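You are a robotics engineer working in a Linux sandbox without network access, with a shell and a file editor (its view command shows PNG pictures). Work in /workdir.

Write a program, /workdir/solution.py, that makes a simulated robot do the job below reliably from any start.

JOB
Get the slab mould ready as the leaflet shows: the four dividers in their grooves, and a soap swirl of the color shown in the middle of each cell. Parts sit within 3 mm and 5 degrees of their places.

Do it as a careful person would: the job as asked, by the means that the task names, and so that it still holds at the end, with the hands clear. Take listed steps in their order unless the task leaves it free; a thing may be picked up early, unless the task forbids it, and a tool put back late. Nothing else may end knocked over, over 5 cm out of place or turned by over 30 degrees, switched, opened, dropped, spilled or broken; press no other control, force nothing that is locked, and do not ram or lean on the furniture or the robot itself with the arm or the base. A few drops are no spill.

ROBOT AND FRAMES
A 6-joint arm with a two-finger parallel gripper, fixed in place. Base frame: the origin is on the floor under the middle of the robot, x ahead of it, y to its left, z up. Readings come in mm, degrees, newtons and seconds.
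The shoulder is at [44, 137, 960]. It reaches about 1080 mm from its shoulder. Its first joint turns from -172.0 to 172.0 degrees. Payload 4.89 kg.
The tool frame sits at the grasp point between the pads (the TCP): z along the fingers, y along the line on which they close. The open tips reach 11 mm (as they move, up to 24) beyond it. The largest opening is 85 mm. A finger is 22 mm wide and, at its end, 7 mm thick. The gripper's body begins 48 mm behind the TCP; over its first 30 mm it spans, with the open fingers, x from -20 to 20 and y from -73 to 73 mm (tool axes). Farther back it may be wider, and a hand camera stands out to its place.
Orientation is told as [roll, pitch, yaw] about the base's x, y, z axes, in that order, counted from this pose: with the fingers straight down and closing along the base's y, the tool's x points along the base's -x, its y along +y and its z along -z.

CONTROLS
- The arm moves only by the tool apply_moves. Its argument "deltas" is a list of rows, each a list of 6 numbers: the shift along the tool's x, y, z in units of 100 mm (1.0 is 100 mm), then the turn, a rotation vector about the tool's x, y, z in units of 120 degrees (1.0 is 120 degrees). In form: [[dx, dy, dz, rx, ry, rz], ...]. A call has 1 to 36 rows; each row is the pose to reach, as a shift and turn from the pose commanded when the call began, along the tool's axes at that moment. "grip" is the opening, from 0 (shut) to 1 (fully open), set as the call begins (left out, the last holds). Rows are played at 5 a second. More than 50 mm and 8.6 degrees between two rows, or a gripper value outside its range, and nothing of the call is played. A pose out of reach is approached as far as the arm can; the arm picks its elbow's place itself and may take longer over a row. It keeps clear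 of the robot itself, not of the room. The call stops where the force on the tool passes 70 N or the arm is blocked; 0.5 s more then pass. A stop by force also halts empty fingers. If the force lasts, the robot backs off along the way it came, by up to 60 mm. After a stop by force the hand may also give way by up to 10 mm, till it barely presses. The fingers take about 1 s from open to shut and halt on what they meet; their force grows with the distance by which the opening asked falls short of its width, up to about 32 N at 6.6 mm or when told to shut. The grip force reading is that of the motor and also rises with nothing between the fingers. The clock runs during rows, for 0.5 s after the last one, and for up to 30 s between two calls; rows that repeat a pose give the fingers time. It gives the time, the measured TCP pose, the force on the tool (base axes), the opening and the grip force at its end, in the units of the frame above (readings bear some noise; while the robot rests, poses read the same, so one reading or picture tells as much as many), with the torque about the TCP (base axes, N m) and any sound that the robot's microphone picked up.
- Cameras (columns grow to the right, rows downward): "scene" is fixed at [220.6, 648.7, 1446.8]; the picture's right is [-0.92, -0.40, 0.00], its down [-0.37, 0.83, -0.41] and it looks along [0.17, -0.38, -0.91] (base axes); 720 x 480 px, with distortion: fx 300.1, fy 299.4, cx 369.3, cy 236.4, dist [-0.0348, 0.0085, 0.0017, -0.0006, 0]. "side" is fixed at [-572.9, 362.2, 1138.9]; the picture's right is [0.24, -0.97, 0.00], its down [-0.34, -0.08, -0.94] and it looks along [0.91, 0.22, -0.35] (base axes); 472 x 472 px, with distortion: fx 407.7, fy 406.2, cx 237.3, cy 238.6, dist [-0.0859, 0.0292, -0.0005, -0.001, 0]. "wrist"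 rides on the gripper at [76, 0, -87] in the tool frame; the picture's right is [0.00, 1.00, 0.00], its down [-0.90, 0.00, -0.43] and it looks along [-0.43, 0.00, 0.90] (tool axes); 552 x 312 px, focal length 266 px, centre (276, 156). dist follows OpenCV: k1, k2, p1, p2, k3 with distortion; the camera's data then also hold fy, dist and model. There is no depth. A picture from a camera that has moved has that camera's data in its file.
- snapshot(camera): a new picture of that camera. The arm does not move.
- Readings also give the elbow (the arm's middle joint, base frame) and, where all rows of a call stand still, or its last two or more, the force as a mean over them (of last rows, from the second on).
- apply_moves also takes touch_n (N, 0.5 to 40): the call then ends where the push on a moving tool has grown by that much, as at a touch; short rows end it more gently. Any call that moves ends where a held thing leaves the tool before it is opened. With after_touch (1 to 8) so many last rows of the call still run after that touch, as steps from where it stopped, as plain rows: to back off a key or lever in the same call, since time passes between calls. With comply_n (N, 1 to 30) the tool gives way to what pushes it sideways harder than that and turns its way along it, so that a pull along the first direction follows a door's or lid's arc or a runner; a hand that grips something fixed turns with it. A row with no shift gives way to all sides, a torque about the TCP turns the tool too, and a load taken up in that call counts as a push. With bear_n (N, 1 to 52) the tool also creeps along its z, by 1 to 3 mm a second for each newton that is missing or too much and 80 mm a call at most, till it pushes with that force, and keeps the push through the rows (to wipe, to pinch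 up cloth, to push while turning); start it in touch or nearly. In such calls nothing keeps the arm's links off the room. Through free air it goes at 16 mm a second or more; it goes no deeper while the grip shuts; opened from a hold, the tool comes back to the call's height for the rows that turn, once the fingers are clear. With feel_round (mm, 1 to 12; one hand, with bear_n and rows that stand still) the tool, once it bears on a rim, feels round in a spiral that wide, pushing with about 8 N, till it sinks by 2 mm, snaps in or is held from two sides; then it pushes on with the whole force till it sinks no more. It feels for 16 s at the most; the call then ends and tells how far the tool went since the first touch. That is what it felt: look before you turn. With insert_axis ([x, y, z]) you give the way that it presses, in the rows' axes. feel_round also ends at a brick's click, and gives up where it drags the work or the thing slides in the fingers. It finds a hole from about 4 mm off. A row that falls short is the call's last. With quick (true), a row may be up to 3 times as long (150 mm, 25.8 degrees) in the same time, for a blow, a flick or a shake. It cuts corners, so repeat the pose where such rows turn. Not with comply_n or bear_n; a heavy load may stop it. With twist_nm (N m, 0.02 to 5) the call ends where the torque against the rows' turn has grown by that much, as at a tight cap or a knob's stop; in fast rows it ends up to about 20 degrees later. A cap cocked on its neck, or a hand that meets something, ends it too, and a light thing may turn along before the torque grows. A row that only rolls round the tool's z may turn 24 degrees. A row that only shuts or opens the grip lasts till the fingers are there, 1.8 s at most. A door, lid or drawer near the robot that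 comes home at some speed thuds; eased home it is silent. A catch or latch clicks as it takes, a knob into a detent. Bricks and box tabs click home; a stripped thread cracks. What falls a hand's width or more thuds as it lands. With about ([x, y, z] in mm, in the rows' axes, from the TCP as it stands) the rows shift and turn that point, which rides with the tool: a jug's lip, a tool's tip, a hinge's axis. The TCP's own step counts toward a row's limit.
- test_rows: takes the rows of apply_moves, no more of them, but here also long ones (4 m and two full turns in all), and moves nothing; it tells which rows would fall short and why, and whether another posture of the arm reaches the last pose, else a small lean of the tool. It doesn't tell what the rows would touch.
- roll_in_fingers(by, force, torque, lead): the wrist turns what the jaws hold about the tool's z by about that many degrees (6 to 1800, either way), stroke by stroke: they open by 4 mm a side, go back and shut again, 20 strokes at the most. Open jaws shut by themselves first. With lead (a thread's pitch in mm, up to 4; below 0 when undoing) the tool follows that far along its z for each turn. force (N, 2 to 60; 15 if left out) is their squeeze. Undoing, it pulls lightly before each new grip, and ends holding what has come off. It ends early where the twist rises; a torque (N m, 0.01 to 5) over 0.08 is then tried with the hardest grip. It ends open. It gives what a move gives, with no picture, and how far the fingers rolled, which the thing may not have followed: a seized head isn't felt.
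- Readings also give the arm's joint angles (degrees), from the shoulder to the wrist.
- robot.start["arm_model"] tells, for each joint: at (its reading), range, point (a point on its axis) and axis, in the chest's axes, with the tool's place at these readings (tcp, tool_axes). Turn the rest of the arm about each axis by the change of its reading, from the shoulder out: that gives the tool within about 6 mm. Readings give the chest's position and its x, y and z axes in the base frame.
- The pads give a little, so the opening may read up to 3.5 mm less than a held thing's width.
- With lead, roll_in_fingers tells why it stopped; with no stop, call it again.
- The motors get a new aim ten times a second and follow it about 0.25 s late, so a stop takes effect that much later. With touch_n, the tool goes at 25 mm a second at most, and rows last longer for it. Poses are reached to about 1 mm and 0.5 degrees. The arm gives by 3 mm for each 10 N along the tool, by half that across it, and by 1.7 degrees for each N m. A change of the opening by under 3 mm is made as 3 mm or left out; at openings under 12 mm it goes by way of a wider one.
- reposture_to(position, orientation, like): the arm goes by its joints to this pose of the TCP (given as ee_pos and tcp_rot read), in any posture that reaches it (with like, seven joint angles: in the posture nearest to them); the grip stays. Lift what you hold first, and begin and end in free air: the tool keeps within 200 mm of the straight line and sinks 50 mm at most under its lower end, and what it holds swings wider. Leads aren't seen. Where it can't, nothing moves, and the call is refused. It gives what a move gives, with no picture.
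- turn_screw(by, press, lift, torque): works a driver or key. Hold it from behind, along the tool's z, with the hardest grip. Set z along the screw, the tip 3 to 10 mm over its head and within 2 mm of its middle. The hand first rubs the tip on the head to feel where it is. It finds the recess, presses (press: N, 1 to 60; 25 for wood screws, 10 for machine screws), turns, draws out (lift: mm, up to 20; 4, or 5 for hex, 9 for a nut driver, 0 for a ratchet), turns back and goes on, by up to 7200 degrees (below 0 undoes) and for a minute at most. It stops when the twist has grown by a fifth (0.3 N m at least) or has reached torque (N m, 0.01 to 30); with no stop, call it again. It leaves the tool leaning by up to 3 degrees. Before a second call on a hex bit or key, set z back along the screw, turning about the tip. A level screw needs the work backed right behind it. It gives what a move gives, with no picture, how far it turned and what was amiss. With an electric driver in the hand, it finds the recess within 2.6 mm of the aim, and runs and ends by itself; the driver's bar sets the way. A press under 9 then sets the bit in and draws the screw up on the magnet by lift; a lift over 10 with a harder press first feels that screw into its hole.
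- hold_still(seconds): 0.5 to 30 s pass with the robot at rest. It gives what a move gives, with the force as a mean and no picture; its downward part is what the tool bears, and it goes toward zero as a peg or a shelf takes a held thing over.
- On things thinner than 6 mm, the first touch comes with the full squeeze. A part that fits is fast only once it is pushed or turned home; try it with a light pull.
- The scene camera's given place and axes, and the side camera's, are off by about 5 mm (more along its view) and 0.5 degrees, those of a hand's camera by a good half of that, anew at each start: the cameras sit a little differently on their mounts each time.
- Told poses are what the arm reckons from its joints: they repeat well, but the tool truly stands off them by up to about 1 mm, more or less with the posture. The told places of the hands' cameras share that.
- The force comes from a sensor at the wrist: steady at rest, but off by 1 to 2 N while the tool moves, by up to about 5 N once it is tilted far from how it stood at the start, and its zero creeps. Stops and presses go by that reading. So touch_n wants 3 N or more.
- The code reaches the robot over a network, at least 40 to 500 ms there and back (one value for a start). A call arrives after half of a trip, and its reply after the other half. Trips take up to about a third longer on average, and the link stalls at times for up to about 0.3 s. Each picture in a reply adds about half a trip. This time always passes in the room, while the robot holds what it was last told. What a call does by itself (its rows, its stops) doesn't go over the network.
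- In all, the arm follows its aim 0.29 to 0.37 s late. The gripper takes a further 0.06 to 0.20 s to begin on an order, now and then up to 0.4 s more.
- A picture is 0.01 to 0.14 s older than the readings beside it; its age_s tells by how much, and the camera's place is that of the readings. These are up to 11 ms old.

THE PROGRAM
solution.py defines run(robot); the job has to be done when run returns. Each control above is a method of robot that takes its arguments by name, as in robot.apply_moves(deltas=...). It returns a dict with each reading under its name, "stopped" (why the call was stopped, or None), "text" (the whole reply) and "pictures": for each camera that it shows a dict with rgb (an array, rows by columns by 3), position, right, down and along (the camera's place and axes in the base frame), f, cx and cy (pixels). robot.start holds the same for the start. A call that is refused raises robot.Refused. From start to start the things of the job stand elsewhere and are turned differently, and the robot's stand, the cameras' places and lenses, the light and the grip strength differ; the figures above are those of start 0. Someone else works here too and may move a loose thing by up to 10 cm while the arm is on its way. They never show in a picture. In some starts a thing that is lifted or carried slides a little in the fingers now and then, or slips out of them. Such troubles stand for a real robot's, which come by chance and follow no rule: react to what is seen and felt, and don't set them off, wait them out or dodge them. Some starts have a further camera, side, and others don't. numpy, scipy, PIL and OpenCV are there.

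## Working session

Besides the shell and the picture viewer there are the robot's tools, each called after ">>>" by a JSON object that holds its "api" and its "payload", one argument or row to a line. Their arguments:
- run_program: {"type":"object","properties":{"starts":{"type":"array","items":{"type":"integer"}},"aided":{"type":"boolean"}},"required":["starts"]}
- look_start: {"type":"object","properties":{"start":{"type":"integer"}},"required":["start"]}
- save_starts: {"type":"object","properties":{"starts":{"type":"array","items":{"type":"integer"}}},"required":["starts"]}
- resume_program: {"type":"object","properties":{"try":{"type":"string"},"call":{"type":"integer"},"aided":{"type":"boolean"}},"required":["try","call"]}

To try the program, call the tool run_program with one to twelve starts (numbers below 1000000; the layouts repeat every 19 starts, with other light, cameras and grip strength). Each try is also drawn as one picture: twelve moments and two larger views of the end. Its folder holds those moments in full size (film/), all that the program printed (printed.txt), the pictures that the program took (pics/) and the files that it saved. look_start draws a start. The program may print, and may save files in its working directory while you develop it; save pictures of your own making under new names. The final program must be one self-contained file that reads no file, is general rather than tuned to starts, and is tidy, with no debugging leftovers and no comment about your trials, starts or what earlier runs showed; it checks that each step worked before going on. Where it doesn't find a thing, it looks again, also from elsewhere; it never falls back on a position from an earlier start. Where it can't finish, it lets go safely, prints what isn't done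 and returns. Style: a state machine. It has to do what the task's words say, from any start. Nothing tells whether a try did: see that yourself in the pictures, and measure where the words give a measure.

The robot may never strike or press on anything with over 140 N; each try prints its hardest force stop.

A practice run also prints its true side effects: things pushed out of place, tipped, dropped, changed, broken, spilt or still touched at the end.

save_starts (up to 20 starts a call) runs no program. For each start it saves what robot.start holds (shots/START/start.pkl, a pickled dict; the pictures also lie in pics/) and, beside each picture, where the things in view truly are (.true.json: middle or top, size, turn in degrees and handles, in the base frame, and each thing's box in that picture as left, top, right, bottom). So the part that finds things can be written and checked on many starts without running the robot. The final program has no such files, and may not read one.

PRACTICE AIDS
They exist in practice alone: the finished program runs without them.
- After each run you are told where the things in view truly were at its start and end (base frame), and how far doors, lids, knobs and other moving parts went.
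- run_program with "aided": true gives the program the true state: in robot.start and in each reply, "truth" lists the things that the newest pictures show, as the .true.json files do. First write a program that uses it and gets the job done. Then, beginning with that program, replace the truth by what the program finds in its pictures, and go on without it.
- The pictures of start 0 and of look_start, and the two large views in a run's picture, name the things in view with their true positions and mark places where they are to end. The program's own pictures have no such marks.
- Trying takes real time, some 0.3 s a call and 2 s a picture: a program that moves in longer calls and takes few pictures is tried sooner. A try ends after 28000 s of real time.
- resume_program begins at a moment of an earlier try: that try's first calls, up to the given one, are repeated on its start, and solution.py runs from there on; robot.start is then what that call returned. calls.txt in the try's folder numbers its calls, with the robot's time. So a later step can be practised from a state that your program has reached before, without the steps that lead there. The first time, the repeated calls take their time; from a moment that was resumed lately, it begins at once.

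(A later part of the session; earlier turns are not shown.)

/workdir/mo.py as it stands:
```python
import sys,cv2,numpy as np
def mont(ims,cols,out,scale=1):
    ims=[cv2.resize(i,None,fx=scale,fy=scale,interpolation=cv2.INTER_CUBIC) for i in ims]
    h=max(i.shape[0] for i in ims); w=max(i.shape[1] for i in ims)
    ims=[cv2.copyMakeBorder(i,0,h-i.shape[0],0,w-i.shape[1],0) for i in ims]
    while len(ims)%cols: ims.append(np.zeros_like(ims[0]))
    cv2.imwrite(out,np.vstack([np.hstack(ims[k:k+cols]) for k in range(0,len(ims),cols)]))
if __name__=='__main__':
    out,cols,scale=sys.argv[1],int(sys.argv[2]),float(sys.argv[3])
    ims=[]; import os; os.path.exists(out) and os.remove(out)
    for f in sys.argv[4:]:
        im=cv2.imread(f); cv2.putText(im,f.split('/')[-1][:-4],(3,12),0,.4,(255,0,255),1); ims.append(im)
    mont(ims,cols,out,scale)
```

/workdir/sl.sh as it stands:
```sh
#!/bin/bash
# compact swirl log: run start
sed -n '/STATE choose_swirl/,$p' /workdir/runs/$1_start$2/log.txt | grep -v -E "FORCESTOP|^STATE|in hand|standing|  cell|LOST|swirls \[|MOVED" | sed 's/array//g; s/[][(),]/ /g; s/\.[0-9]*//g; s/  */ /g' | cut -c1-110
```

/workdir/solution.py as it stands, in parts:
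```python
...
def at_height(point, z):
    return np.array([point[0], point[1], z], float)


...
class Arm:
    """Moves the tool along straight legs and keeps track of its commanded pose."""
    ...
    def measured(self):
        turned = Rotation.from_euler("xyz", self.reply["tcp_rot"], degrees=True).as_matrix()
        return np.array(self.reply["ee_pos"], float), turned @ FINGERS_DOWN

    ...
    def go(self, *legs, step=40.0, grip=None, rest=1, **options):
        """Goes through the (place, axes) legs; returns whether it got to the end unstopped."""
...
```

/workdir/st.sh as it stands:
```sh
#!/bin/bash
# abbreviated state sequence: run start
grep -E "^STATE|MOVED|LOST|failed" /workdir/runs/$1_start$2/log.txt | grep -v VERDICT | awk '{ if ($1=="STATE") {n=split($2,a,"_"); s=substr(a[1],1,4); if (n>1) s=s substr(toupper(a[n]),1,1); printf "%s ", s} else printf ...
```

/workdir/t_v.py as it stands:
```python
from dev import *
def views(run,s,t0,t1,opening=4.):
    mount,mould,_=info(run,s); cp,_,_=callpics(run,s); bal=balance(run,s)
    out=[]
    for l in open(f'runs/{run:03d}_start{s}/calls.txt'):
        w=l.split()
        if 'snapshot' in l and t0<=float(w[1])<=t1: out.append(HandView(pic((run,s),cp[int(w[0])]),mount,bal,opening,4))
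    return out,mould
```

```bash
cd /workdir && cat src/a_head.py src/f_arm.py && sed -n 1,480p src/g_job.py
```

```text
"""Sets up the slab mould: four dividers into their grooves, a swirl into each cell.

Lengths are in mm and angles in degrees, in the robot's base frame unless said otherwise.
"""
from collections import Counter, namedtuple
from itertools import combinations, product

import cv2
import numpy as np
from scipy.ndimage import gaussian_filter1d, map_coordinates
from scipy.optimize import least_squares
from scipy.spatial.transform import Rotation

# The kit. The mould's own axes are u (along its long side) and v.
TABLE = 740.0
BOARD = TABLE + 6.0
BOARD_HALF = (110.0, 130.0)
RIM = TABLE + 37.0
FLOOR = TABLE + 11.0
WALL_HALF = (114.0, 93.0)       # to the inner face of the wooden walls
WALL, LINER, GROOVE = 9.0, 5.0, 5.0
PITCH = (74.0, 60.0)            # of the cells
LENGTH = {"long": 226.0, "short": 184.0}
THICK, TALL = 4.0, 40.0
SWIRL_RADIUS, SWIRL_TALL = 15.0, 22.0

# The leaflet's view from above, with u to the right and v up.
PLAN = (("red", "yellow", "green"),
        ("yellow", "green", "red"),
        ("green", "red", "yellow"))

FULL_OPENING = 85.0
UP = np.array([0.0, 0.0, 1.0])


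# ---------------------------------------------------------------- geometry

def heading(yaw):
    return np.array([np.cos(np.radians(yaw)), np.sin(np.radians(yaw)), 0.0])


def bearing(vector):
    return float(np.degrees(np.arctan2(vector[1], vector[0])))


def wrap(angle, period=360.0):
    return (angle + period / 2) % period - period / 2


def unit(vector):
    return vector / np.linalg.norm(vector, axis=-1, keepdims=True)


def turn(rotvec):
    return Rotation.from_rotvec(rotvec, degrees=True).as_matrix()


def angle_between(a, b):
    return float(np.degrees(np.arccos(np.clip(unit(a) @ unit(b), -1, 1))))


def swing_between(a, b):
    """The shortest turn from direction a to direction b, as a rotation vector."""
    return unit(np.cross(a, b) + (1e-12, 0.0, 0.0)) * angle_between(a, b)


def at_height(point, z):
    return np.array([point[0], point[1], z], float)


def gap(a, b):
    """Distance between two points as seen from above."""
    return float(np.hypot(a[0] - b[0], a[1] - b[1]))


def placed(pose, points):
    """Base-frame places of points given in the frame of a pose (x, y, z, yaw)."""
    return np.asarray(points, float) @ turn(UP * pose[3]).T + pose[:3]


def local(pose, points):
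    return (np.asarray(points, float) - pose[:3]) @ turn(UP * pose[3])


# ---------------------------------------------------------------- the arm

FINGERS_DOWN = np.diag([-1.0, 1.0, -1.0])
FIRST_AXIS = np.array([60.0, 0.0, 960.0])


def tool_axes(yaw, swing=np.zeros(3)):
    """Axes of a tool that heads along yaw, its camera behind it, then swung off the vertical."""
    return turn(swing) @ turn(UP * yaw) @ FINGERS_DOWN


def leaning(yaw, lean):
    """The swing that makes the fingers point ahead along yaw by lean."""
    return heading(yaw - 90) * lean


def arm_posture(place, axes):
    """The first joint's angle and the stretch from shoulder to wrist at this tool pose."""
    wrist = place - 242.0 * axes[:, 2] - FIRST_AXIS
    swivel = bearing(wrist) - np.degrees(np.arcsin(133.3 / max(np.hypot(*wrist[:2]), 140.0)))
    wrist = wrist - 100.0 * unit(np.cross(axes[:, 2], heading(swivel + 90)))
    return swivel, float(np.hypot(wrist @ heading(swivel), wrist[2]))


def outward(place):
    """The heading that points away from the robot at place."""
    return arm_posture(at_height(place, RIM), FINGERS_DOWN)[0]


def nearest_yaw(yaw, towards, period=180.0):
    return towards + wrap(yaw - towards, period)


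def in_reach(place, axes):
    return arm_posture(place, axes)[1] < 803.0


class Arm:
    """Moves the tool along straight legs and keeps track of its commanded pose."""

    def __init__(self, robot):
        self.robot = robot
        self.reply = robot.start
        self.place, self.axes = self.measured()

    def measured(self):
        turned = Rotation.from_euler("xyz", self.reply["tcp_rot"], degrees=True).as_matrix()
        return np.array(self.reply["ee_pos"], float), turned @ FINGERS_DOWN

    @property
    def opening(self):
        return self.reply["grip_width"]

    @property
    def force(self):
        return np.array(self.reply["ft_force"], float)

    @staticmethod
    def parameters(place, axes):
        """Place, swing and yaw, with the yaw on the branch that the last joint can take."""
        swing = swing_between(-UP, axes[:, 2])
        yaw = bearing(-(turn(-swing) @ axes[:, 0]))
        return np.r_[place, swing, nearest_yaw(yaw, arm_posture(place, axes)[0], 360.0)]

    def go(self, *legs, step=40.0, grip=None, rest=1, **options):
        """Goes through the (place, axes) legs; returns whether it got to the end unstopped."""
        here, poses = self.parameters(self.place, self.axes), []
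        for place, axes in legs:
            there = self.parameters(np.asarray(place, float), axes)
            change = there - here
            count = max(np.linalg.norm(change[:3]) / step,
                        (np.linalg.norm(change[3:6]) + abs(change[6])) / 8.0, 1.0)
            for share in np.linspace(0, 1, int(np.ceil(count - 1e-6)) + 1)[1:]:
                between = here + share * change
                poses.append((between[:3], tool_axes(between[6], between[3:6])))
            here = there
        poses += poses[-1:] * rest
        if grip is not None:
            options["grip"] = float(np.clip(grip / FULL_OPENING, 0, 1))
        return all(self.play(poses[k:k + 36], options) for k in range(0, len(poses), 36))

    def play(self, poses, options):
        rows = [np.r_[(place - self.place) @ self.axes / 100,
                      Rotation.from_matrix(self.axes.T @ axes).as_rotvec(degrees=True) / 120].tolist()
                for place, axes in poses]
        self.reply = self.robot.apply_moves(deltas=rows, **options)
        if self.reply['stopped'] and 'as much as was asked' not in str(self.reply['stopped']): log('  FORCESTOP',self.reply['stopped'][:60],self.reply['time'],self.reply['ee_pos'],self.reply['ft_force'],options)  #DBG
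        place, axes = self.measured()
        start, (self.place, self.axes) = self.place, poses[-1]
        way = self.place - start
        arrived = not self.reply["stopped"] and np.linalg.norm(place - self.place) < 5
        if not arrived:
            self.place = start + unit(way + 1e-9) * ((place - start) @ unit(way + 1e-9))
        slip = Rotation.from_matrix(axes @ self.axes.T).as_rotvec(degrees=True)
        if np.linalg.norm(place - self.place) > 3 or np.linalg.norm(slip) > 1.5:
            self.place, self.axes = place, axes
        elif arrived and np.linalg.norm(way) > 30:
            self.place = self.place + 0.3 * (place - self.place)
            self.axes = turn(0.3 * slip) @ self.axes
        return arrived

    def shift(self, vector, **options):
        return self.go((self.place + vector, self.axes), **options)

    def set_grip(self, opening, rest=5):
        self.shift(np.zeros(3), grip=opening, rest=rest)


# ---------------------------------------------------------------- the job

Slot = namedtuple("Slot", "kind place yaw")
SLOTS = [Slot("long", (0.0, side * PITCH[1] / 2, FLOOR + TALL - RIM), 0.0) for side in (1, -1)] + \
        [Slot("short", (side * PITCH[0] / 2, 0.0, FLOOR + TALL - RIM), 90.0) for side in (1, -1)]
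CELLS = {((col - 1) * PITCH[0], (1 - row) * PITCH[1], FLOOR + SWIRL_TALL / 2 - RIM): colour
         for row, colours in enumerate(PLAN) for col, colour in enumerate(colours)}
# The TCP's lowest height on the way between places: with a swirl, and otherwise.
CARRY_SWIRL, CARRY = RIM + 55.0, RIM + 75.0
CELL_HALF = np.subtract(PITCH, THICK) / 2
WORKSPACE = np.array([400.0, 400.0, TABLE])


class Stuck(Exception):
    """The job cannot be carried on."""


class Job:
    """A state machine: each state is a method that returns the next one."""

    def __init__(self, robot):
        self.robot, self.arm = robot, Arm(robot)
        self.mount, self.balance, self.margin = np.zeros(6), np.ones(3, np.float32), 16
        self.mould, self.boards, self.from_end = None, {}, None
        self.open_slots, self.open_cells = list(SLOTS), list(CELLS)
        self.slot = self.swirl = self.cell = self.stray = None     # what is being worked on
        self.held = self.taken_at = None    # its pose in the tool frame, and the tool's as it took it
        self.racked, self.swirls = [], []   # the dividers and swirls that are known to wait
        self.settled, self.visited, self.misses, self.views, self.search = [], [], [], [], None
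        self.attempts = []                  # on a stray divider: the means, where it lay, the grip or shift
        self.tries, self.least_left = Counter(), len(SLOTS) + len(CELLS)

    def run(self):
        state = self.survey
        while state:
            try:
                log('STATE',state.__name__,self.arm.reply['time'])  #DBG
                state = state()
            except (Stuck, self.robot.Refused) as reason:
                state = self.give_up(reason)

    def count(self, task, limit):
        self.tries[task] += 1
        if self.tries[task] > limit:
            raise Stuck(f"{task} failed {limit} times")
        return self.tries[task]

    def book_progress(self):
        """Each part that is newly in place starts the counts of tries afresh."""
        left = len(self.open_slots) + len(self.open_cells)
        if left < self.least_left:
            self.least_left, self.tries, self.visited, self.misses = left, Counter(), [], []

    # ---- looking and moving

    def look(self):
        reply = self.robot.snapshot(camera="wrist")
        self.truth = reply.get('truth',[])  #DBG
        view = HandView(reply["pictures"]["wrist"], self.mount, self.balance, self.arm.opening, self.margin); view.truth=self.truth; view.raw=reply["pictures"]["wrist"]; return view  #DBG
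        return HandView(reply["pictures"]["wrist"], self.mount, self.balance, self.arm.opening, self.margin)

    def fixed_views(self):
        return [View(self.robot.snapshot(camera=name)["pictures"][name])
                for name in self.robot.start["pictures"] if name != "wrist"]

    def travel(self, place, axes, height=CARRY, **options):
        """Goes up, across and down, clear of all that is on the table."""
        arm, legs = self.arm, []
        if arm.place[2] < height - 1:
            legs.append((at_height(arm.place, height), arm.axes))
        if place[2] < height - 1:
            legs.append((at_height(place, height), axes))
        return arm.go(*legs, (place, axes), **options)

    def look_from(self, camera, yaw, grip=None, raised=0.0):
        """A picture with the camera at this place, tilted and drawn in as far as reach demands."""
        for lean in range(0, 60, 3):
            axes = tool_axes(yaw, leaning(outward(camera), lean) + leaning(yaw, raised))
            place = camera - axes @ HandView.CAMERA_PLACE - heading(outward(camera)) * 3 * lean
            if in_reach(place, axes):
                break
        self.travel(place, axes, grip=grip)
        return self.look()

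    def look_round(self, centre, height, back, raised):
        """Takes four pictures of a place, from all round it."""
        yaws = sorted(outward(centre) + np.array([-135.0, -45.0, 45.0, 135.0]))
        if Arm.parameters(self.arm.place, self.arm.axes)[6] > outward(centre):
            yaws.reverse()
        self.views = [self.look_from(at_height(centre, TABLE + height) - back * heading(yaw), yaw, 0.0, raised)
                      for yaw in yaws]
        for view in self.views:
            before = self.mould
            if self.track_mould(view) and gap(before, self.mould) < 3:
                self.mould = before

    def drag(self, top, yaw, shift, twist=0.0):
        """Presses the shut fingertips on a thing and slides it along."""
        arm, place, axes = self.arm, top + tip_depth(0.0) * UP, tool_axes(yaw)
        self.travel(place + 25.0 * UP, axes, grip=0.0, rest=3)
        arm.go((place - 7.0 * UP, axes), step=2.0, touch_n=3.0)
        log('  drag',top,shift,round(arm.place[2]-place[2],1),'tw',round(twist))  #DBG
        if abs(arm.place[2] - place[2]) < 6:
            arm.go((arm.place + shift, tool_axes(yaw + twist)), step=4.0, bear_n=5.0)
        arm.shift(30.0 * UP, step=10.0)

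    def slot_pose(self, slot):
        yaw = nearest_yaw(self.mould[3] + slot.yaw, outward(self.mould))
        return np.r_[placed(self.mould, slot.place), yaw]

    def track_mould(self, view):
        """Updates the mould's pose from a picture; tells whether the picture showed it."""
        fit = fit_mould(view, self.mould) or fit_mould(view, self.mould, (3, 2), 0.0)
        if fit is None:
            for _, guess in find_mould(view, self.mould, 160.0):
                fit = fit_mould(view, np.r_[guess[:3], nearest_yaw(guess[3], self.mould[3])])
        if fit is None or abs(fit[0][2] - RIM) > 3.5:
            return False
        if gap(fit[0],self.mould)>1: log('  MOULD MOVED',self.mould,fit[0])  #DBG
        self.mould = fit[0]
        return True

    def search_mould(self, guesses):
        """Looks from high up at each guess until the hand's camera has the mould."""
        for guess in guesses:
            yaw = outward(guess)
            view = self.look_from(at_height(guess, RIM + 370.0) - 200.0 * heading(yaw), yaw)
            like = yaw - 90 if self.mould is None else self.mould[3]
            for height in (RIM, RIM - 9.0, RIM + 9.0):
                for _, rough in find_mould(view, at_height(guess, height), 250.0, count=2):
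                    fit = fit_mould(view, np.r_[rough[:3], nearest_yaw(rough[3], like)])
                    if fit is not None:
                        self.mould = fit[0]
                        return (view, *fit)
        raise Stuck("the mould was not found")

    def sweep(self):
        """Places all round the robot's reach, for a search."""
        return [at_height(FIRST_AXIS + 650.0 * heading(yaw), TABLE) for yaw in (60, 30, 90, 0, 120, -30)]

    def refind_mould(self):
        self.count("finding the mould", 8)
        self.search_mould([self.mould] + self.sweep())

    def find_board(self, name):
        """Looks for a board anew: with the fixed cameras, then with the hand's."""
        self.count(f"finding the {name}", 6)
        def views():
            yield from self.fixed_views()
            for guess in self.sweep():
                yaw = outward(guess)
                yield self.look_from(at_height(guess, RIM + 370.0) - 200.0 * heading(yaw), yaw)
        for view in views():
            boards = find_boards(view, WORKSPACE, 600.0)
            if name in boards:
                self.boards[name] = boards[name]
                return
        raise Stuck(f"the board with the {name} was not found")

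    # ---- states: getting ready

    def survey(self):
        guesses = []
        for name, picture in self.robot.start["pictures"].items():
            if name != "wrist":
                view = View(picture)
                guesses += find_mould(view, at_height(WORKSPACE, RIM), 600.0, count=2)
< truncated lines 360-401 >
...     if swirl and (cell==self.cell or gap(swirl.centre, placed(self.mould, cell)) > 1.8): log('  cell',cell[:2],swirl.colour,(swirl.centre-placed(self.mould, cell)).round(1),round(angle_between(swirl.axis,UP),1),round(fit_swirl.l,2))  #DBG
            if swirl and self.is_in_place(swirl, cell):
                self.settled.append(swirl)
            else:
                self.open_cells.append(cell)
        # A stray swirl may hide a divider, so these are checked before the swirls and after them.
        if self.open_slots or not self.open_cells:
            self.open_slots = [s for s in SLOTS if not is_seated(view, s, self.mould)]
        self.book_progress()
        if self.open_slots:
            self.slot = min(self.open_slots, key=lambda s: (s.kind != "long", -gap(self.slot_pose(s), FIRST_AXIS)))
            return self.fetch_divider
        self.swirls = [s for s in self.swirls if not self.in_mould(s.centre, 25.0)]
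        self.note(find_swirls(view, self.mould, 200.0, self.settled), mould_too=True)
        setbacks = self.tries["standing a swirl up"] + self.tries["finding a swirl"]
        if setbacks or len(self.swirls) < len(self.open_cells):
            yaw = (yaw, outward(self.mould) + 100, outward(self.mould) - 100)[setbacks % 3]
            view = self.look_from(self.mould[:3] + 230.0 * UP - 90.0 * heading(yaw), yaw, 0.0)
            self.note(find_swirls(view, self.mould, 200.0, self.settled), mould_too=True)
        return self.choose_swirl

    # ---- states: dividers

    def spot_divider(self, kind):
        """The rough pose of a divider of this kind on its board, or None."""
        if "dividers" not in self.boards:
            self.find_board("dividers")
        board = self.boards["dividers"]
        yaw = nearest_yaw(board[3] + 90, outward(board))
        for aside in (0.0, 70.0, -70.0):
            view = self.look_from(board[:3] + 300.0 * UP - 130.0 * heading(yaw)
                                  + aside * heading(yaw + 90), yaw, FULL_OPENING)
            self.racked = [(each, pose) for each in LENGTH for pose in find_dividers(view, each, board, 260.0)
                           if gap(pose, board) < 100]
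            found = [pose for each, pose in self.racked if each == kind]
            if found:
                pose = min(found, key=lambda pose: gap(pose, self.mould))
                self.racked = [entry for entry in self.racked if entry[1] is not pose]
                return pose
        return None

    def in_mould(self, point, margin=0.0):
        return beyond_wall(self.mould, point[:3]) < margin

    def divider_grip(self, pose, nearer=0.0):
        """Where the TCP is when it holds the divider at pose."""
        return placed(pose, (self.from_end - nearer - LENGTH[self.slot.kind] / 2, 0.0, GRIP_OVER_TOP))

    def fetch_divider(self):
        kind, arm = self.slot.kind, self.arm
        tries = self.count("fetching a divider", 9)
        pose = self.spot_divider(kind)
        if pose is None and self.held is None:
            self.find_board("dividers")
            return self.fetch_divider
        if pose is None or tries % 3 == 0:
            self.stray = Plate((self.boards["dividers"] if pose is None else pose)[:3], None)
            return self.seek_divider
        for _ in range(4):
            pose[3] = nearest_yaw(pose[3], outward(pose))
            above = self.divider_grip(pose, SIGHTING) + 90.0 * UP
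            self.travel(above, tool_axes(pose[3]), grip=50.0)
            view = self.look()
            exact = fit_divider(view, kind, pose)
            log('  divider',pose.round(1),exact if exact is None else exact.round(2))  #DBG
            if exact is None:
                near = [p for p in find_dividers(view, kind, pose, 160.0) if gap(p, pose) < 30]
                if not near:
                    return self.fetch_divider
                pose = near[0]
                continue
            shift, pose = local(pose, exact[:3]), exact
            if abs(shift[1]) < 2.5 and abs(shift[0]) < 12:
                break
        else:
            return self.fetch_divider
        grip, axes = self.divider_grip(pose, SIGHTING), tool_axes(pose[3])
        arm.go((grip + 50.0 * UP, axes), (grip + 28.0 * UP, axes), step=15.0, grip=22.0, rest=3)
        if arm.go((grip, axes), step=3.0, touch_n=5.0) and self.take_divider(pose):
            arm.shift(25.0 * UP, step=8.0, touch_n=12.0)
            return self.carry_divider if self.holds(THICK) else self.recover
        arm.set_grip(22.0)
        arm.shift(60.0 * UP)
        return self.fetch_divider

    def take_divider(self, pose):
        """With the open fingers astride a standing divider, finds its end and shuts them on it."""
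        kind, arm = self.slot.kind, self.arm
        for _ in range(3):
            exact = fit_divider(self.look(), kind, pose)
            log('  astride',pose.round(2),exact if exact is None else exact.round(2))  #DBG
            if exact is not None:
                arm.go((self.divider_grip(exact), tool_axes(exact[3])), step=5.0, touch_n=5.0)
                arm.set_grip(0.0)
                place, axes = self.taken_at = arm.measured()
                self.held = Plate((exact[:3] - TALL / 2 * UP - place) @ axes * [1, 0, 1], FINGERS_DOWN)
                return self.holds(THICK)
            arm.shift(10.0 * arm.axes[:, 0], step=5.0, touch_n=5.0)
        return False

    @property
    def held_top(self):
        return self.held.centre + TALL / 2 * self.held.axes[:, 2]

    def holds(self, width):
        return width - 2.5 < self.arm.opening < width + 2.5 and self.arm.reply["grasp_force"] > 3

    def carry_divider(self):
        """Brings the divider over the mould, its end over the wood, and sees if it has slid."""
        kind, arm = self.slot.kind, self.arm
        self.count("carrying a divider", 16)
        goal, before = self.slot_pose(self.slot), self.mould
        camera = HandView.CAMERA_PLACE + HandView.CAMERA_AXES @ self.mount[:3]
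        end = self.held_top + [LENGTH[kind] / 2, 0.0, 0.0]
        behind = camera + (end - camera) * (85.0 - camera[2]) / (end[2] - camera[2])
        wall = placed(goal, (-LENGTH[kind] / 2 - 1.0 - WALL / 2, 0.0, 0.0))
        self.travel(at_height(wall + behind[0] * heading(goal[3]), RIM + 85.0), tool_axes(goal[3]))
        view = self.look()
        if not self.holds(THICK):
            return self.recover
        if not self.track_mould(view):
            self.refind_mould()
        if gap(before, self.mould) > 2 or abs(before[3] - self.mould[3]) > 1:
            return self.carry_divider
        held = fit_held_divider(view, kind, self.held_top)
        held = None if held is None else fit_near_end(view, kind, held, 10.0)
        log('  carried',self.held_top.round(2),held if held is None else view.to_tool(held[:3]).round(2),dbg(self,'divider'))  #DBG
        if held is None or abs(view.to_tool(held[:3])[0] - self.held_top[0]) > 2.2:
            return self.regrip_divider
        return self.line_up_divider

    def line_up_divider(self):
        """Brings the divider just over its grooves, in the arm's steps of 1 mm and 0.5 degrees."""
        kind, arm = self.slot.kind, self.arm
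        self.count("seating a divider", 14)
        goal = self.slot_pose(self.slot)
        grip, axes = self.divider_grip(goal), tool_axes(goal[3])
        arm.go((at_height(grip, arm.place[2]), axes), step=20.0, rest=0)
        if not arm.go((grip + (RIM - FLOOR + 4.0) * UP, axes), step=5.0, touch_n=6.0):
            return self.regrip_divider
        for _ in range(4):
            view = self.look()
            if not self.holds(THICK):
                return self.recover
            if not self.track_mould(view) or gap(goal, self.slot_pose(self.slot)) > 5:
                return self.carry_divider
            held = fit_held_divider(view, kind, self.held_top)
            if held is None:
                return self.regrip_divider
            goal = self.slot_pose(self.slot)
            spin = round(2 * wrap(goal[3] - held[3], 180)) / 2
            foot = held[:3] + TALL * view.tool[1][:, 2]
            shift = goal[:3] - view.tool[0] - turn(spin * UP) @ (foot - view.tool[0])
            steps = [at_height(np.floor(shift) + (i, j, 0), 0.0) for i in (0, 1) for j in (0, 1)]
            step = min(steps, key=lambda s: np.hypot(*((s - shift) @ turn(UP * goal[3]))[:2] * (1, 2)))
            log('  error',local(goal,foot)[:2].round(2),round(wrap(goal[3]-held[3],180),2),step,spin,view.to_tool(held[:3]).round(2),dbg(self,'divider'))  #DBG
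            if not spin and not step.any():
                break
            arm.go((arm.place + step, turn(spin * UP) @ arm.axes), rest=2)
        return self.seat_divider

    def seat_divider(self):
        """Wiggles the divider into its grooves and lowers it until it stands on the floor."""
        arm = self.arm
        start = at_height(arm.place, RIM + TALL + self.held_top[2])
        along, across = arm.axes[:, 0], arm.axes[:, 1]
        legs = [(start + 1.2 * (a * along + b * across) - (1 + 0.6 * k) * UP, arm.axes)
                for k, a in enumerate((0, 1, -1, 0, 1, -1)) for b in (1, 1, -1, -1)]
        if arm.go(*legs, (start - 5.0 * UP, arm.axes), touch_n=16.0):
            arm.go((start - (RIM - FLOOR + 4.0) * UP, arm.axes), step=2.0, touch_n=8.0)
        proud = arm.place[2] - start[2] + RIM - FLOOR
        log('  seat depth',round(proud,1),arm.force,arm.opening)  #DBG
        if not self.holds(THICK):
            return self.recover
        if abs(proud) > 2.5:
            arm.go((at_height(arm.place, CARRY + 20.0), arm.axes), step=6.0, touch_n=15.0)
            return self.regrip_divider
        arm.set_grip(16.0)
        arm.shift(40.0 * UP, step=15.0)
        return self.inspect

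    def regrip_divider(self):
        """Stands the held divider on the mould's wall, which levels it, and takes it anew."""
        kind, arm = self.slot.kind, self.arm
        self.count("taking a divider anew", 12)
        wall = np.sign(self.slot.place[:2]) * np.add(WALL_HALF, WALL / 2)
        for _ in range(2):
            stand = self.slot_pose(Slot(kind, (*wall, TALL), self.slot.yaw))
            axes = turn(UP * stand[3]) @ self.held.axes.T
            grip = stand[:3] - axes @ self.held_top
            arm.go((at_height(arm.place, grip[2] + 60.0), arm.axes), (grip + 60.0 * UP, axes), step=20.0)
            before = self.mould
            if not self.track_mould(self.look()) or gap(before, self.mould) < 1:
                break
        arm.go((grip - 15.0 * UP, axes), step=2.0, touch_n=9.0)
        log('  stood',(arm.place-grip).round(1))  #DBG
        if not self.holds(THICK):
            return self.recover
        if arm.place[2] < grip[2] - 13:
            return self.carry_divider
        arm.set_grip(13.0)
        arm.go((self.divider_grip(stand, SIGHTING), tool_axes(stand[3])), step=5.0)
        if not self.take_divider(stand):
            return self.recover
        arm.shift(25.0 * UP, step=10.0)
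        return self.line_up_divider

    # ---- states: a divider that has left the fingers

    def recover(self):
        """Notes where the divider was lost, and sees whether it has only dropped back into its rack."""
        log('  LOST',self.arm.place)  #DBG
        kind = self.slot.kind
        self.stray, self.attempts = Plate(self.arm.place + self.arm.axes @ self.held.centre, None), []
        self.arm.set_grip(30.0)
        if gap(self.stray.centre, self.boards["dividers"]) < 130 and self.spot_divider(kind) is not None:
            if 1 + sum(each == kind for each, _ in self.racked) == sum(s.kind == kind for s in self.open_slots):
                return self.fetch_divider
        return self.seek_divider

    def standing(self):
        """Kind and pose of the dividers that are known to stand in the mould or on their board."""
        return self.racked + [(slot.kind, self.slot_pose(slot)) for slot in SLOTS if slot not in self.open_slots]

    def ground(self, points, views=(), swirls=True):
        """The height of what is under each point; a board is told by its colour in views."""
        heights = np.full(len(points), TABLE)
        if views:
            warmth = np.array([tints(view.colours(points * (1, 1, 0) + BOARD * UP))[0] for view in views])
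            heights[2 * (warmth > 0.27).sum(0) > np.isfinite(warmth).sum(0)] = BOARD
        beyond = beyond_wall(self.mould, points)
        heights = np.select([beyond < -LINER - 1, beyond < WALL + 1], [FLOOR, RIM], heights)
        for kind, pose in self.standing():
            heights[(np.abs(local(pose, points)[:, :2]) < (LENGTH[kind] / 2, THICK / 2 + 1)).all(1)] = pose[2]
        for swirl in self.swirls + self.settled if swirls else ():
            off = np.linalg.norm((points - swirl.centre)[:, :2], axis=1)
            heights = np.maximum(heights, swirl.centre[2] + np.minimum(12.0, 60.0 - 3.5 * off))
        return heights

    def clash(self, grip, views=(), swirls=True):
        """How deep the hand would have to go into other things for a grip."""
        hand = hand_points(grip)
        return max((self.ground(hand, views, swirls) - hand[:, 2]).max(), 0.0)

    def spot_stray(self, centre):
        """The likeliest stray divider round centre: score, plate, and the place and views it was seen in."""
        self.look_round(centre, 250.0, 165.0, 18.0)
        found = find_plates(self.views, self.slot.kind, self.mould)
        dump(self, self.views, found)  #DBG
        sightings = [(0.0, None, centre, self.views)]
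        route = np.concatenate([np.linspace(board, self.mould, 8) for board in self.boards.values()])
        for score, plate in found:
            yaw, upright = bearing(plate.axes[:, 0]), abs(plate.axes[2, 2]) > 0.85
            if not upright and self.in_mould(plate.centre, -20.0) and abs(wrap(yaw - self.mould[3], 90)) < 4:
                score *= 0.78       # the mould's own edges can look like that
            known = upright and any(abs(local(pose, plate.centre)[1]) < 12 and abs(wrap(yaw - pose[3], 180)) < 4
                                    and abs(plate.centre[2] + TALL / 2 - pose[2]) < 10
                                    for kind, pose in self.standing() if kind == self.slot.kind)
            if not known and min(gap(plate.centre, place) for place in route) < 150:
                sightings.append((score, plate, centre, self.views))
        return max(sightings, key=lambda sighting: sighting[0])

    def seek_divider(self):
        """Finds the stray divider, and picks the way to take it."""
        self.count("picking up a divider", 20)
        sightings = []
        for centre in (self.stray.centre, self.mould, *(self.boards[name] for name in sorted(self.boards))):
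            if any(gap(centre, sighting[2]) < 30 for sighting in sightings):
                continue
            sightings.append(self.spot_stray(centre))
            score, plate = sightings[-1][:2]
```

```bash
cd /workdir && ls runs/033_start30 runs/033_start30/film; ls runs/033_start30/pics | wc -l; cat runs/033_start30/printed.txt | tail -20; cat dev.py; cat t_v2.py
```

```text
runs/033_start30:
calls.txt
film
film.png
log.txt
pics
printed.txt
solution.py

runs/033_start30/film:
00_0s.png
01_23s.png
02_58s.png
03_85s.png
04_112s.png
05_144s.png
06_213s.png
07_276s.png
08_356s.png
09_443s.png
10_616s.png
11_689s.png
170
Not finished, as taking a divider anew failed 12 times. Still to be put in: 2 dividers, and swirls ['red', 'yellow', 'green', 'yellow', 'green', 'red', 'green', 'red', 'yellow'].
import json,glob,time,sys,pickle
import warnings; warnings.filterwarnings('ignore')
for f in sorted(glob.glob('/workdir/src/[a-f]_*.py')): exec(compile(open(f).read(),f,'exec'))
from mo import mont
np.set_printoptions(precision=2,suppress=True,linewidth=170)
def pic(run,n,cam='wrist'):
    d=f'{run:03d}_*' if isinstance(run,int) else f'{run[0]:03d}_start{run[1]}'
    b=glob.glob(f'/workdir/runs/{d}/pics/{n:03d}_{cam}.json')[0][:-5]
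    p=json.load(open(b+'.json')); p['rgb']=cv2.imread(b+'.png')[...,::-1]; return p
def show(v): return np.nan_to_num(v if isinstance(v,np.ndarray) else v.rgb,nan=90)[...,::-1].clip(0,255).astype(np.uint8).copy()
import re
def info(run,s):
    t=open(f'/workdir/runs/{run:03d}_start{s}/log.txt').read()
    m=re.search(r'calibrated \[(.*?)\] \[(.*?)\] \S+ \[(.*?)\]',t)
    return [np.array(g.split(),float) for g in m.groups()]
def pics(run,s): return sorted(int(f.split('/')[-1][:3]) for f in glob.glob(f'/workdir/runs/{run:03d}_start{s}/pics/*wrist.png'))
def callpics(run,s):
    """call number -> picture number"""
    calls=[int(l.split()[0]) for l in open(f'/workdir/runs/{run:03d}_start{s}/calls.txt') if 'snapshot' in l]
    ps=sorted({int(f.split('/')[-1][:3]) for f in glob.glob(f'/workdir/runs/{run:03d}_start{s}/pics/*.png')}-{0})
    return dict(zip(calls,ps)),len(calls),len(ps)
def balance(run,s):
    cp,_,_=callpics(run,s)
    return colour_balance(HandView(pic((run,s),cp[min(cp)]),np.zeros(6),np.ones(3,np.float32),85.,16)).astype(np.float32)
from t_v import *
run,s=int(sys.argv[1]),int(sys.argv[2]); kind=sys.argv[3]
ims=[]
for t in sys.argv[4:]:
    (v,*_),m=views(run,s,float(t)-0.5,float(t)+1.5)
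    im=cv2.resize(show(v),None,fx=2,fy=2,interpolation=cv2.INTER_CUBIC)
    e=rim_edges(v,m,3); near=np.abs(misfit(v,m,e))<0.7
    print(len(e.points),near.mean(),fit_mould(v,m) is None,fit_mould(v,m,(3,2),0.) is None,(near&(np.abs(e.points[:,0])>=114)).sum(),(near&(np.abs(e.points[:,0])<114)).sum())
    for p,k in zip(e.seen,near): cv2.circle(im,tuple((p*2+.5).astype(int)),2,(0,255,0) if k else (0,0,255),-1)
    h=fit_held_divider(v,kind,np.array([grip_from_end(v)-LENGTH[kind]/2,0,5.])); print(h, h is not None and fit_near_end(v,kind,h,10.))
    ims.append(im)
cv2.imwrite('v/show.png',np.vstack(ims)); print(balance(run,s))
```

```bash
cd /workdir && cat t_v.py; python3 t_v2.py 33 30 short 153 162.5; grep -n "" runs/033_start30/calls.txt | sed -n 60,100p | cut -c1-200
```

```text
from dev import *
def views(run,s,t0,t1,opening=4.):
    mount,mould,_=info(run,s); cp,_,_=callpics(run,s); bal=balance(run,s)
    out=[]
    for l in open(f'runs/{run:03d}_start{s}/calls.txt'):
        w=l.split()
        if 'snapshot' in l and t0<=float(w[1])<=t1: out.append(HandView(pic((run,s),cp[int(w[0])]),mount,bal,opening,4))
    return out,mould
225 0.68 False False 126 27
[287.79 716.9  856.66   7.24] [287.3  716.84 856.66   7.24]
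126 0.6587301587301587 False False 83 0
[291.   717.89 820.84   6.98] [290.3  717.8  820.84   6.98]
[0.97 0.98 1.06]
60:60 125.5 s apply_moves
61:61 127.3 s apply_moves
62:62 131.1 s apply_moves
63:63 131.5 s snapshot
64:64 134.8 s apply_moves
65:65 135.2 s snapshot
66:66 137.3 s apply_moves
67:67 137.7 s snapshot
68:68 140.4 s apply_moves
69:69 143.7 s apply_moves
70:70 144.0 s snapshot
71:71 145.9 s apply_moves
72:72 148.5 s apply_moves
73:73 150.7 s apply_moves
74:74 154.0 s apply_moves
75:75 154.4 s snapshot
76:76 155.9 s apply_moves
77:77 158.7 s apply_moves
78:78 159.1 s snapshot
79:79 161.0 s apply_moves
80:80 161.4 s snapshot
81:81 163.2 s apply_moves
82:82 163.7 s snapshot
83:83 170.1 s apply_moves
84:84 172.0 s apply_moves
85:85 175.5 s apply_moves
86:86 177.9 s apply_moves
87:87 178.3 s snapshot
88:88 186.5 s apply_moves
89:89 188.9 s apply_moves
90:90 190.6 s apply_moves
91:91 191.0 s snapshot
92:92 192.8 s apply_moves
93:93 195.3 s apply_moves
94:94 197.2 s apply_moves
95:95 199.2 s apply_moves
96:96 201.4 s apply_moves
97:97 201.8 s snapshot
98:98 203.6 s apply_moves
99:99 204.0 s snapshot
100:100 205.9 s apply_moves
```

View /workdir/v/show.png

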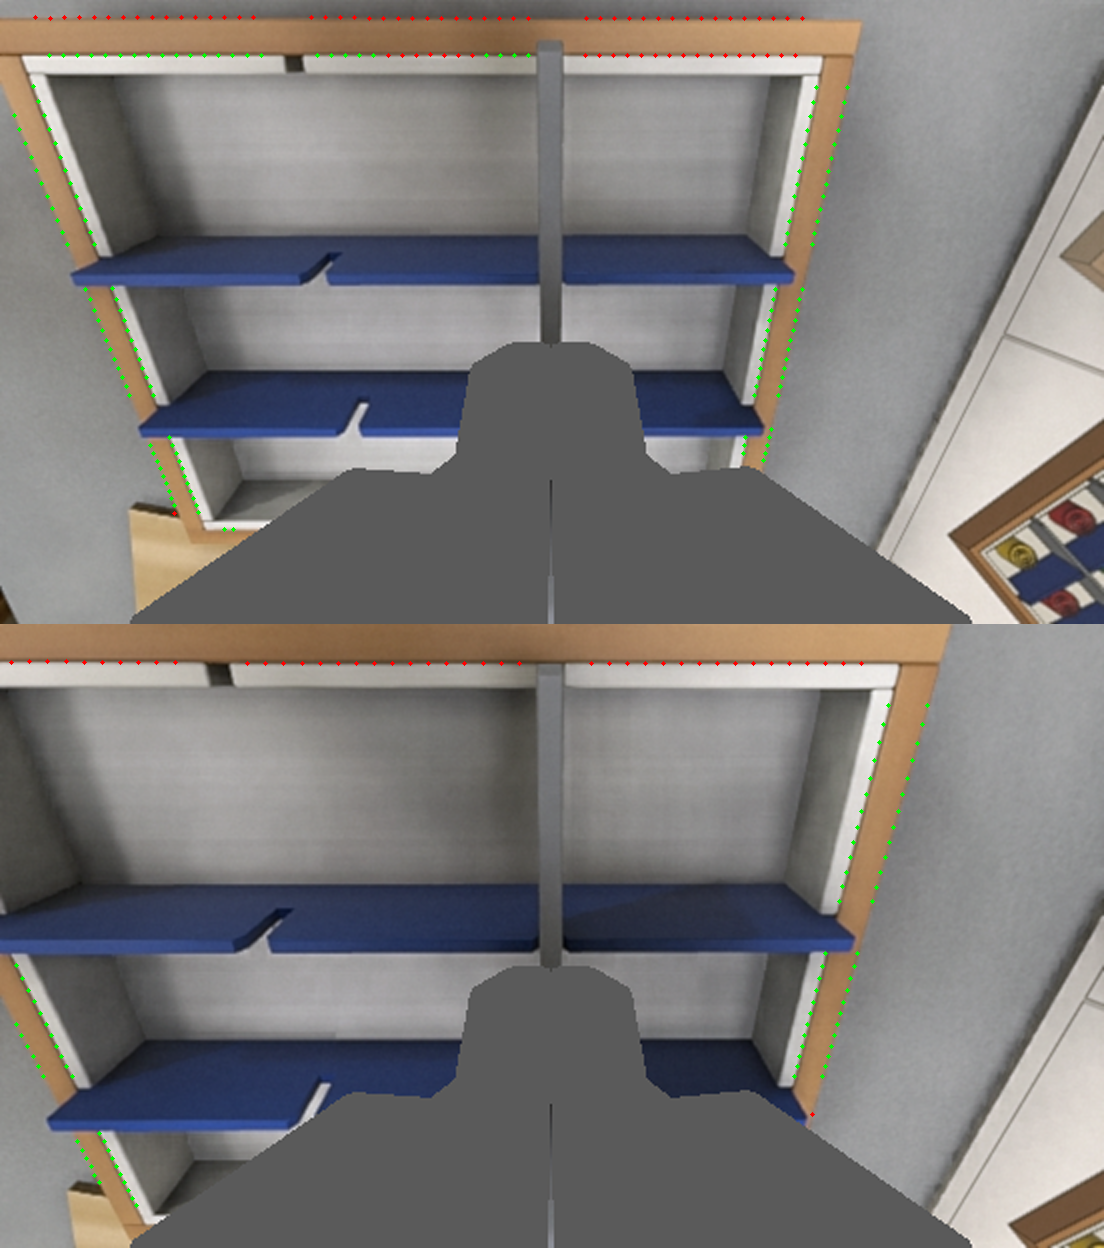

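```bash
cd /workdir && ls runs/033_start30/pics | head -20; cat src/z_dbg.py; cat shots/0/pics/*wrist.true.json | head -c 1500; grep -h "seat depth" runs/03[0-3]*/log.txt | awk '{print int($3+0.5)}' | sort -n | uniq -c
```

```text
000_scene.json
000_scene.png
000_side.json
000_side.png
000_wrist.json
000_wrist.png
003_wrist.json
003_wrist.png
005_wrist.json
005_wrist.png
008_wrist.json
008_wrist.png
010_wrist.json
010_wrist.png
013_wrist.json
013_wrist.png
016_wrist.json
016_wrist.png
019_wrist.json
019_wrist.png


def log(*a):
    with open('log.txt','a') as f: print(*a,file=f)
    if any(k in str(a[0]) for k in ('XLOST','FORCESTOP')): print(*a)
def dbg(self,name):
    p,a=self.arm.measured()
    return [(((np.array(t['centre'])-p)@a).round(1),t['tilt']) for t in self.truth if t['name'].endswith(name) and t['centre'][2]>800]

def dump(self,views,found):
    import pickle
    n=DUMPS[0]; DUMPS[0]+=1
    T=[]
    for v in views:
        T+=[t for t in v.truth if t['name']==self.slot.kind+' divider' and t not in T]
    pickle.dump(dict(kind=self.slot.kind,mount=self.mount,balance=self.balance,far=[v.raw for v in views],near=[],truth=T,mould=self.mould),open(f'drop{n:02d}.pkl','wb'))
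    s=''
    for sc,p in found[:3]:
        t=min(T,key=lambda t:np.linalg.norm(t['centre']-p.centre)) if T else None
        e=np.linalg.norm(t['centre']-p.centre) if T else 99
        s+=f" | {sc:.2f} {p.centre.round()} "+(f"e={e:.1f} tilt {angle_between(p.axes[:,2],UP):.0f}/{t['tilt']}" if e<12 else 'x')
    log('  plates',n,s)

DUMPS=[0,0]
def dumps(self,rough):
    import pickle
    n=DUMPS[1]; DUMPS[1]+=1
    T=[t for v in self.views for t in v.truth if t['name'].startswith(rough.colour)]
    pickle.dump(dict(rough=tuple(rough),mount=self.mount,balance=self.balance,far=[v.raw for v in self.views],truth=min(T,key=lambda t:gap(t['centre'],rough.centre)) if T else None,mould=self.mould),open(f'sw{n:02d}.pkl','wb'))

def verdict(self):
    T=self.truth; m=[t for t in T if t['name']=='slab mould']
    if not m: return
    pose=np.r_[m[0]['centre'][:2],RIM,nearest_yaw(m[0]['yaw'],self.mould[3])]
    d=[min((gap(t['centre'],placed(pose,s.place)),abs(t['centre'][2]-771),t['tilt']) for t in T if t['name']==s.kind+' divider') for s in SLOTS]
    c=[min((gap(t['centre'],placed(pose,k)),abs(t['centre'][2]-762),t['tilt']) for t in T if t['name'].startswith(v)) for k,v in CELLS.items()]
    log('XLOST VERDICT dividers',np.max(d,0).round(1),'swirls',np.max(c,0).round(1))
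{"time_s": 0.0, "things": [{"name": "slab mould", "centre": [265.0, 642.0, 758.0], "size": [246.0, 204.0, 37.0], "yaw": 13.0, "tilt": 0, "foot_top_z": [740.0, 777.0]}, {"name": "long divider", "centre": [-4.0, 547.0, 766.0], "size": [226.0, 4.0, 40.0], "yaw": 80.0, "tilt": 0, "foot_top_z": [746.0, 786.0]}, {"name": "short divider", "centre": [-102.0, 565.0, 766.0], "size": [184.0, 4.0, 40.0], "yaw": 80.0, "tilt": 0, "foot_top_z": [746.0, 786.0]}, {"name": "long divider", "centre": [46.0, 538.0, 766.0], "size": [226.0, 4.0, 40.0], "yaw": 80.0, "tilt": 0, "foot_top_z": [746.0, 786.0]}, {"name": "short divider", "centre": [-53.0, 556.0, 766.0], "size": [184.0, 4.0, 40.0], "yaw": 80.0, "tilt": 0, "foot_top_z": [746.0, 786.0]}, {"name": "red soap swirl", "centre": [501.0, 591.0, 757.0], "size": [30.0, 30.0, 22.0], "yaw": -115.0, "tilt": 0, "foot_top_z": [746.0, 768.0]}, {"name": "yellow soap swirl", "centre": [512.0, 652.0, 757.0], "size": [30.0, 30.0, 22.0], "yaw": -41.0, "tilt": 0, "foot_top_z": [746.0, 768.0]}, {"name": "green soap swirl", "centre": [562.0, 728.0, 757.0], "size": [30.0, 30.0, 22.0], "yaw": -21.0, "tilt": 0, "foot_top_z": [746.0, 768.0]}, {"name": "yellow soap swirl", "centre": [593.0, 623.0, 757.0], "size": [30.0, 30.0, 22.0], "yaw": 26.0, "tilt": 0, "foot_top_z": [746.0, 768.0]}, {"name": "green soap swirl", "centre": [627.0, 697.0, 757.0], "size": [30.0, 30.0, 22.0], "yaw": 73.0, "tilt": 0, "foot_top_z": [746.0, 768.0]}, {"name": "red soap swirl", "centre": [    113 0
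      3 1
      2 2
      1 3
      1 13
      1 18
      7 19
      6 20
```

```bash
cd /workdir && grep -H "seat depth" runs/0[12]*/log.txt runs/03*/log.txt | awk '$4>2.5{print}' | cut -c1-120 | grep -v 033_start30; grep -h "seat depth" runs/0[123]*/log.txt | wc -l; for s in 37 38 39 40 41 42 43 44 45 46 47; do echo == $s; ./st.sh 033 $s; done
```

```text
runs/011_start11/log.txt:  seat depth 20.8 [-0.1 -0.1 -0.8] 4.1
runs/011_start17/log.txt:  seat depth 4.0 [-0.2  0.2  2. ] 4.1
runs/014_start1/log.txt:  seat depth 15.3 [0.1 0.2 0.3] 3.6
runs/024_start0/log.txt:  seat depth 5.8 [-0.5 -0.7  1.1] 4.1
runs/030_start11/log.txt:  seat depth 3.1 [-0.6 -0.6  2.1] 4.1
runs/033_start39/log.txt:  seat depth 12.6 [ 0.  -0.2  0.6] 4.0
runs/033_start47/log.txt:  seat depth 17.6 [ 2.1  0.  -0.2] 4.1
305
== 37
surv caliC insp fetcD carrD reco <LOST> fetcD carrD reco <LOST> fetcD seekD pickD regrD lineD seatD insp fetcD carrD reco <LOST> seekD scooD pickD layD seekD scooD regrD lineD seatD insp fetcD carrD regrD lineD seatD insp D chooS seekS S chooS seekS S chooS seekS S chooS seekS S chooS seekS chooS fetcS takeS <grasp> fetcS <swirl> S S S S S chooS fini 
== 38
surv caliC insp D D D D chooS seekS S S S S S S S chooS fetcS S S chooS fini 
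== 39
surv caliC insp D fetcD carrD lineD seatD regrD <MOULD> lineD seatD insp D D chooS seekS S S S chooS fetcS takeS <grasp> fetcS <swirl> S chooS fetcS takeS restS fetcS takeS setS insp S chooS fetcS takeS restS fetcS takeS setS insp S S chooS fini 
== 40
surv caliC insp D D D D chooS seekS S S chooS fetcS takeS <grasp> fetcS <swirl> S chooS fetcS takeS setS loseS <LOST> insp S S S chooS fetcS takeS restS fetcS takeS setS insp S S chooS fini 
== 41
surv caliC insp D D D D chooS seekS S S chooS fetcS S chooS fetcS S S S chooS fetcS S S chooS fetcS S chooS fetcS chooS fini 
== 42
surv caliC insp D D D D chooS seekS S S S S S S S S chooS fetcS takeS restS fetcS takeS setS insp chooS fini 
== 43
surv caliC insp D D D D chooS seekS S S S chooS fetcS <swirl> chooS fetcS <swirl> chooS fetcS <swirl> S S S S chooS fetcS takeS restS fetcS takeS setS insp chooS fetcS <swirl> chooS fetcS <swirl> chooS fetcS <swirl> chooS fetcS <swirl> chooS fetcS <swirl> chooS fetcS <swirl> chooS fetcS <swirl> S chooS fini 
== 44
surv caliC insp D D D D chooS seekS S S S S S S S S S chooS fini 
== 45
surv caliC insp D fetcD seekD <MOULD> <MOULD> <MOULD> <MOULD> pickD regrD lineD seatD insp fetcD carrD regrD lineD seatD insp fetcD carrD regrD lineD seatD insp chooS seekS S S S S S S S S S chooS fini 
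== 46
surv caliC insp D D D D chooS seekS S S S S S S S S S chooS fini 
== 47
surv caliC insp fetcD carrD lineD seatD regrD lineD seatD insp D D D chooS seekS S S S S chooS fetcS takeS <grasp> fetcS <swirl> chooS fetcS takeS setS loseS <LOST> insp S S chooS seekS S S S chooS fini 
```

```bash
cd /workdir && cat build.sh && cat > x_notch.py <<'EOF'

def run(robot):
    arm = Arm(robot)
    r = robot.snapshot(camera="wrist")
    for t in r.get('truth', []):
        if 'swirl' not in t['name']: print(t)
    print(arm.place, arm.axes.round(3), arm.force)
    along = arm.axes[:, 0]
    p0 = arm.place.copy()
    for a in (0, 1, -1, 2, -2):
        arm.go((at_height(p0 + a * along, arm.measured()[0][2]), arm.axes), rest=3, bear_n=6.0)
        print(a, (arm.measured()[0] - p0).round(2), arm.force, arm.reply['torque'], arm.reply['stopped'])
    r = robot.snapshot(camera="wrist")
    for t in r.get('truth', []):
        if 'swirl' not in t['name']: print(t)
EOF
./build.sh; cat x_notch.py >> solution.py; ./sl.sh 033 43 | tail -70
```

```text
#!/bin/bash
cd /workdir
if [ "$1" = release ]; then cat src/[a-y]_*.py | grep -v '#DBG' > solution.py; else cat src/[a-z]_*.py > solution.py; fi
python3 -c "import ast;ast.parse(open('solution.py').read())"; wc -l solution.py
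2094 solution.py
 swirl 'green' 818 242 756 0 'g' 818 242 757 0 -35 
 grip 818 242 774 0 0 0 3 41 0 0 0
 shut 29
 lowered -0 0 0 29
 swirl 'yellow' 793 165 756 0 'y' 791 165 757 0 -40 
 grip 793 165 774 0 0 0 7 41 1 0 0
 shut 30
 lowered 0 0 -1 30
 swirl 'red' 761 117 756 0 'r' 761 118 757 0 -41 
 grip 761 117 774 0 0 0 2 41 0 0 0
 shut 29
 lowered 0 -0 -0 29
 swirl failed to show 781 198 757 
 swirl failed to show 762 172 757 
 swirl failed to show 815 238 757 
 swirl 'yellow' 852 122 756 0 'y' 850 122 757 0 -36 
 grip 852 122 774 0 0 0 -0 41 1 0 0
 shut 30
 lowered 0 -0 -0 30
 swirl 'red' 816 69 756 0 'r' 816 69 757 0 -1 
 grip 816 69 774 0 0 0 -9 41 1 0 0
 shut 29
 lowered 0 -0 -0 29
 swirl 'green' 900 189 756 0 'g' 899 188 757 0 11 
 grip 900 189 774 0 0 0 8 41 0 0 0
 shut 30
 lowered -0 -0 -0 30
 swirl 'red' 920 20 753 20 'r' 919 21 755 21 -4 
 grip 923 18 772 7 9 0 -36 41 11 0 0
 shut 29
 lowered 0 0 -0 29
 swirl 'green' 981 100 753 16 'g' 980 100 755 17 -41 
 grip 979 101 772 -3 -4 0 -37 41 25 0 0
 shut 30
 restand 759 74 760 -1 -22 0 -4 
 lowered 0 0 -3 30
 swirl 'green' 759 74 756 0 'g' 758 74 757 0 -5 
 grip 759 74 774 0 0 0 -3 41 0 0 0
 shut 30
 lowered 0 -0 -0 30
 swirl failed to show 790 212 757 
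 swirl failed to show 771 186 757 
 swirl failed to show 815 240 757 
 swirl failed to show 744 138 757 
 swirl failed to show 815 138 757 
 swirl failed to show 901 184 757 
 swirl failed to show 945 169 757 
 swirl 'yellow' 910 87 755 1 'y' 909 86 757 0 19 
 grip 910 87 773 0 0 0 2 41 2 0 0
 shut 30
 lowered 0 -0 -1 30
```

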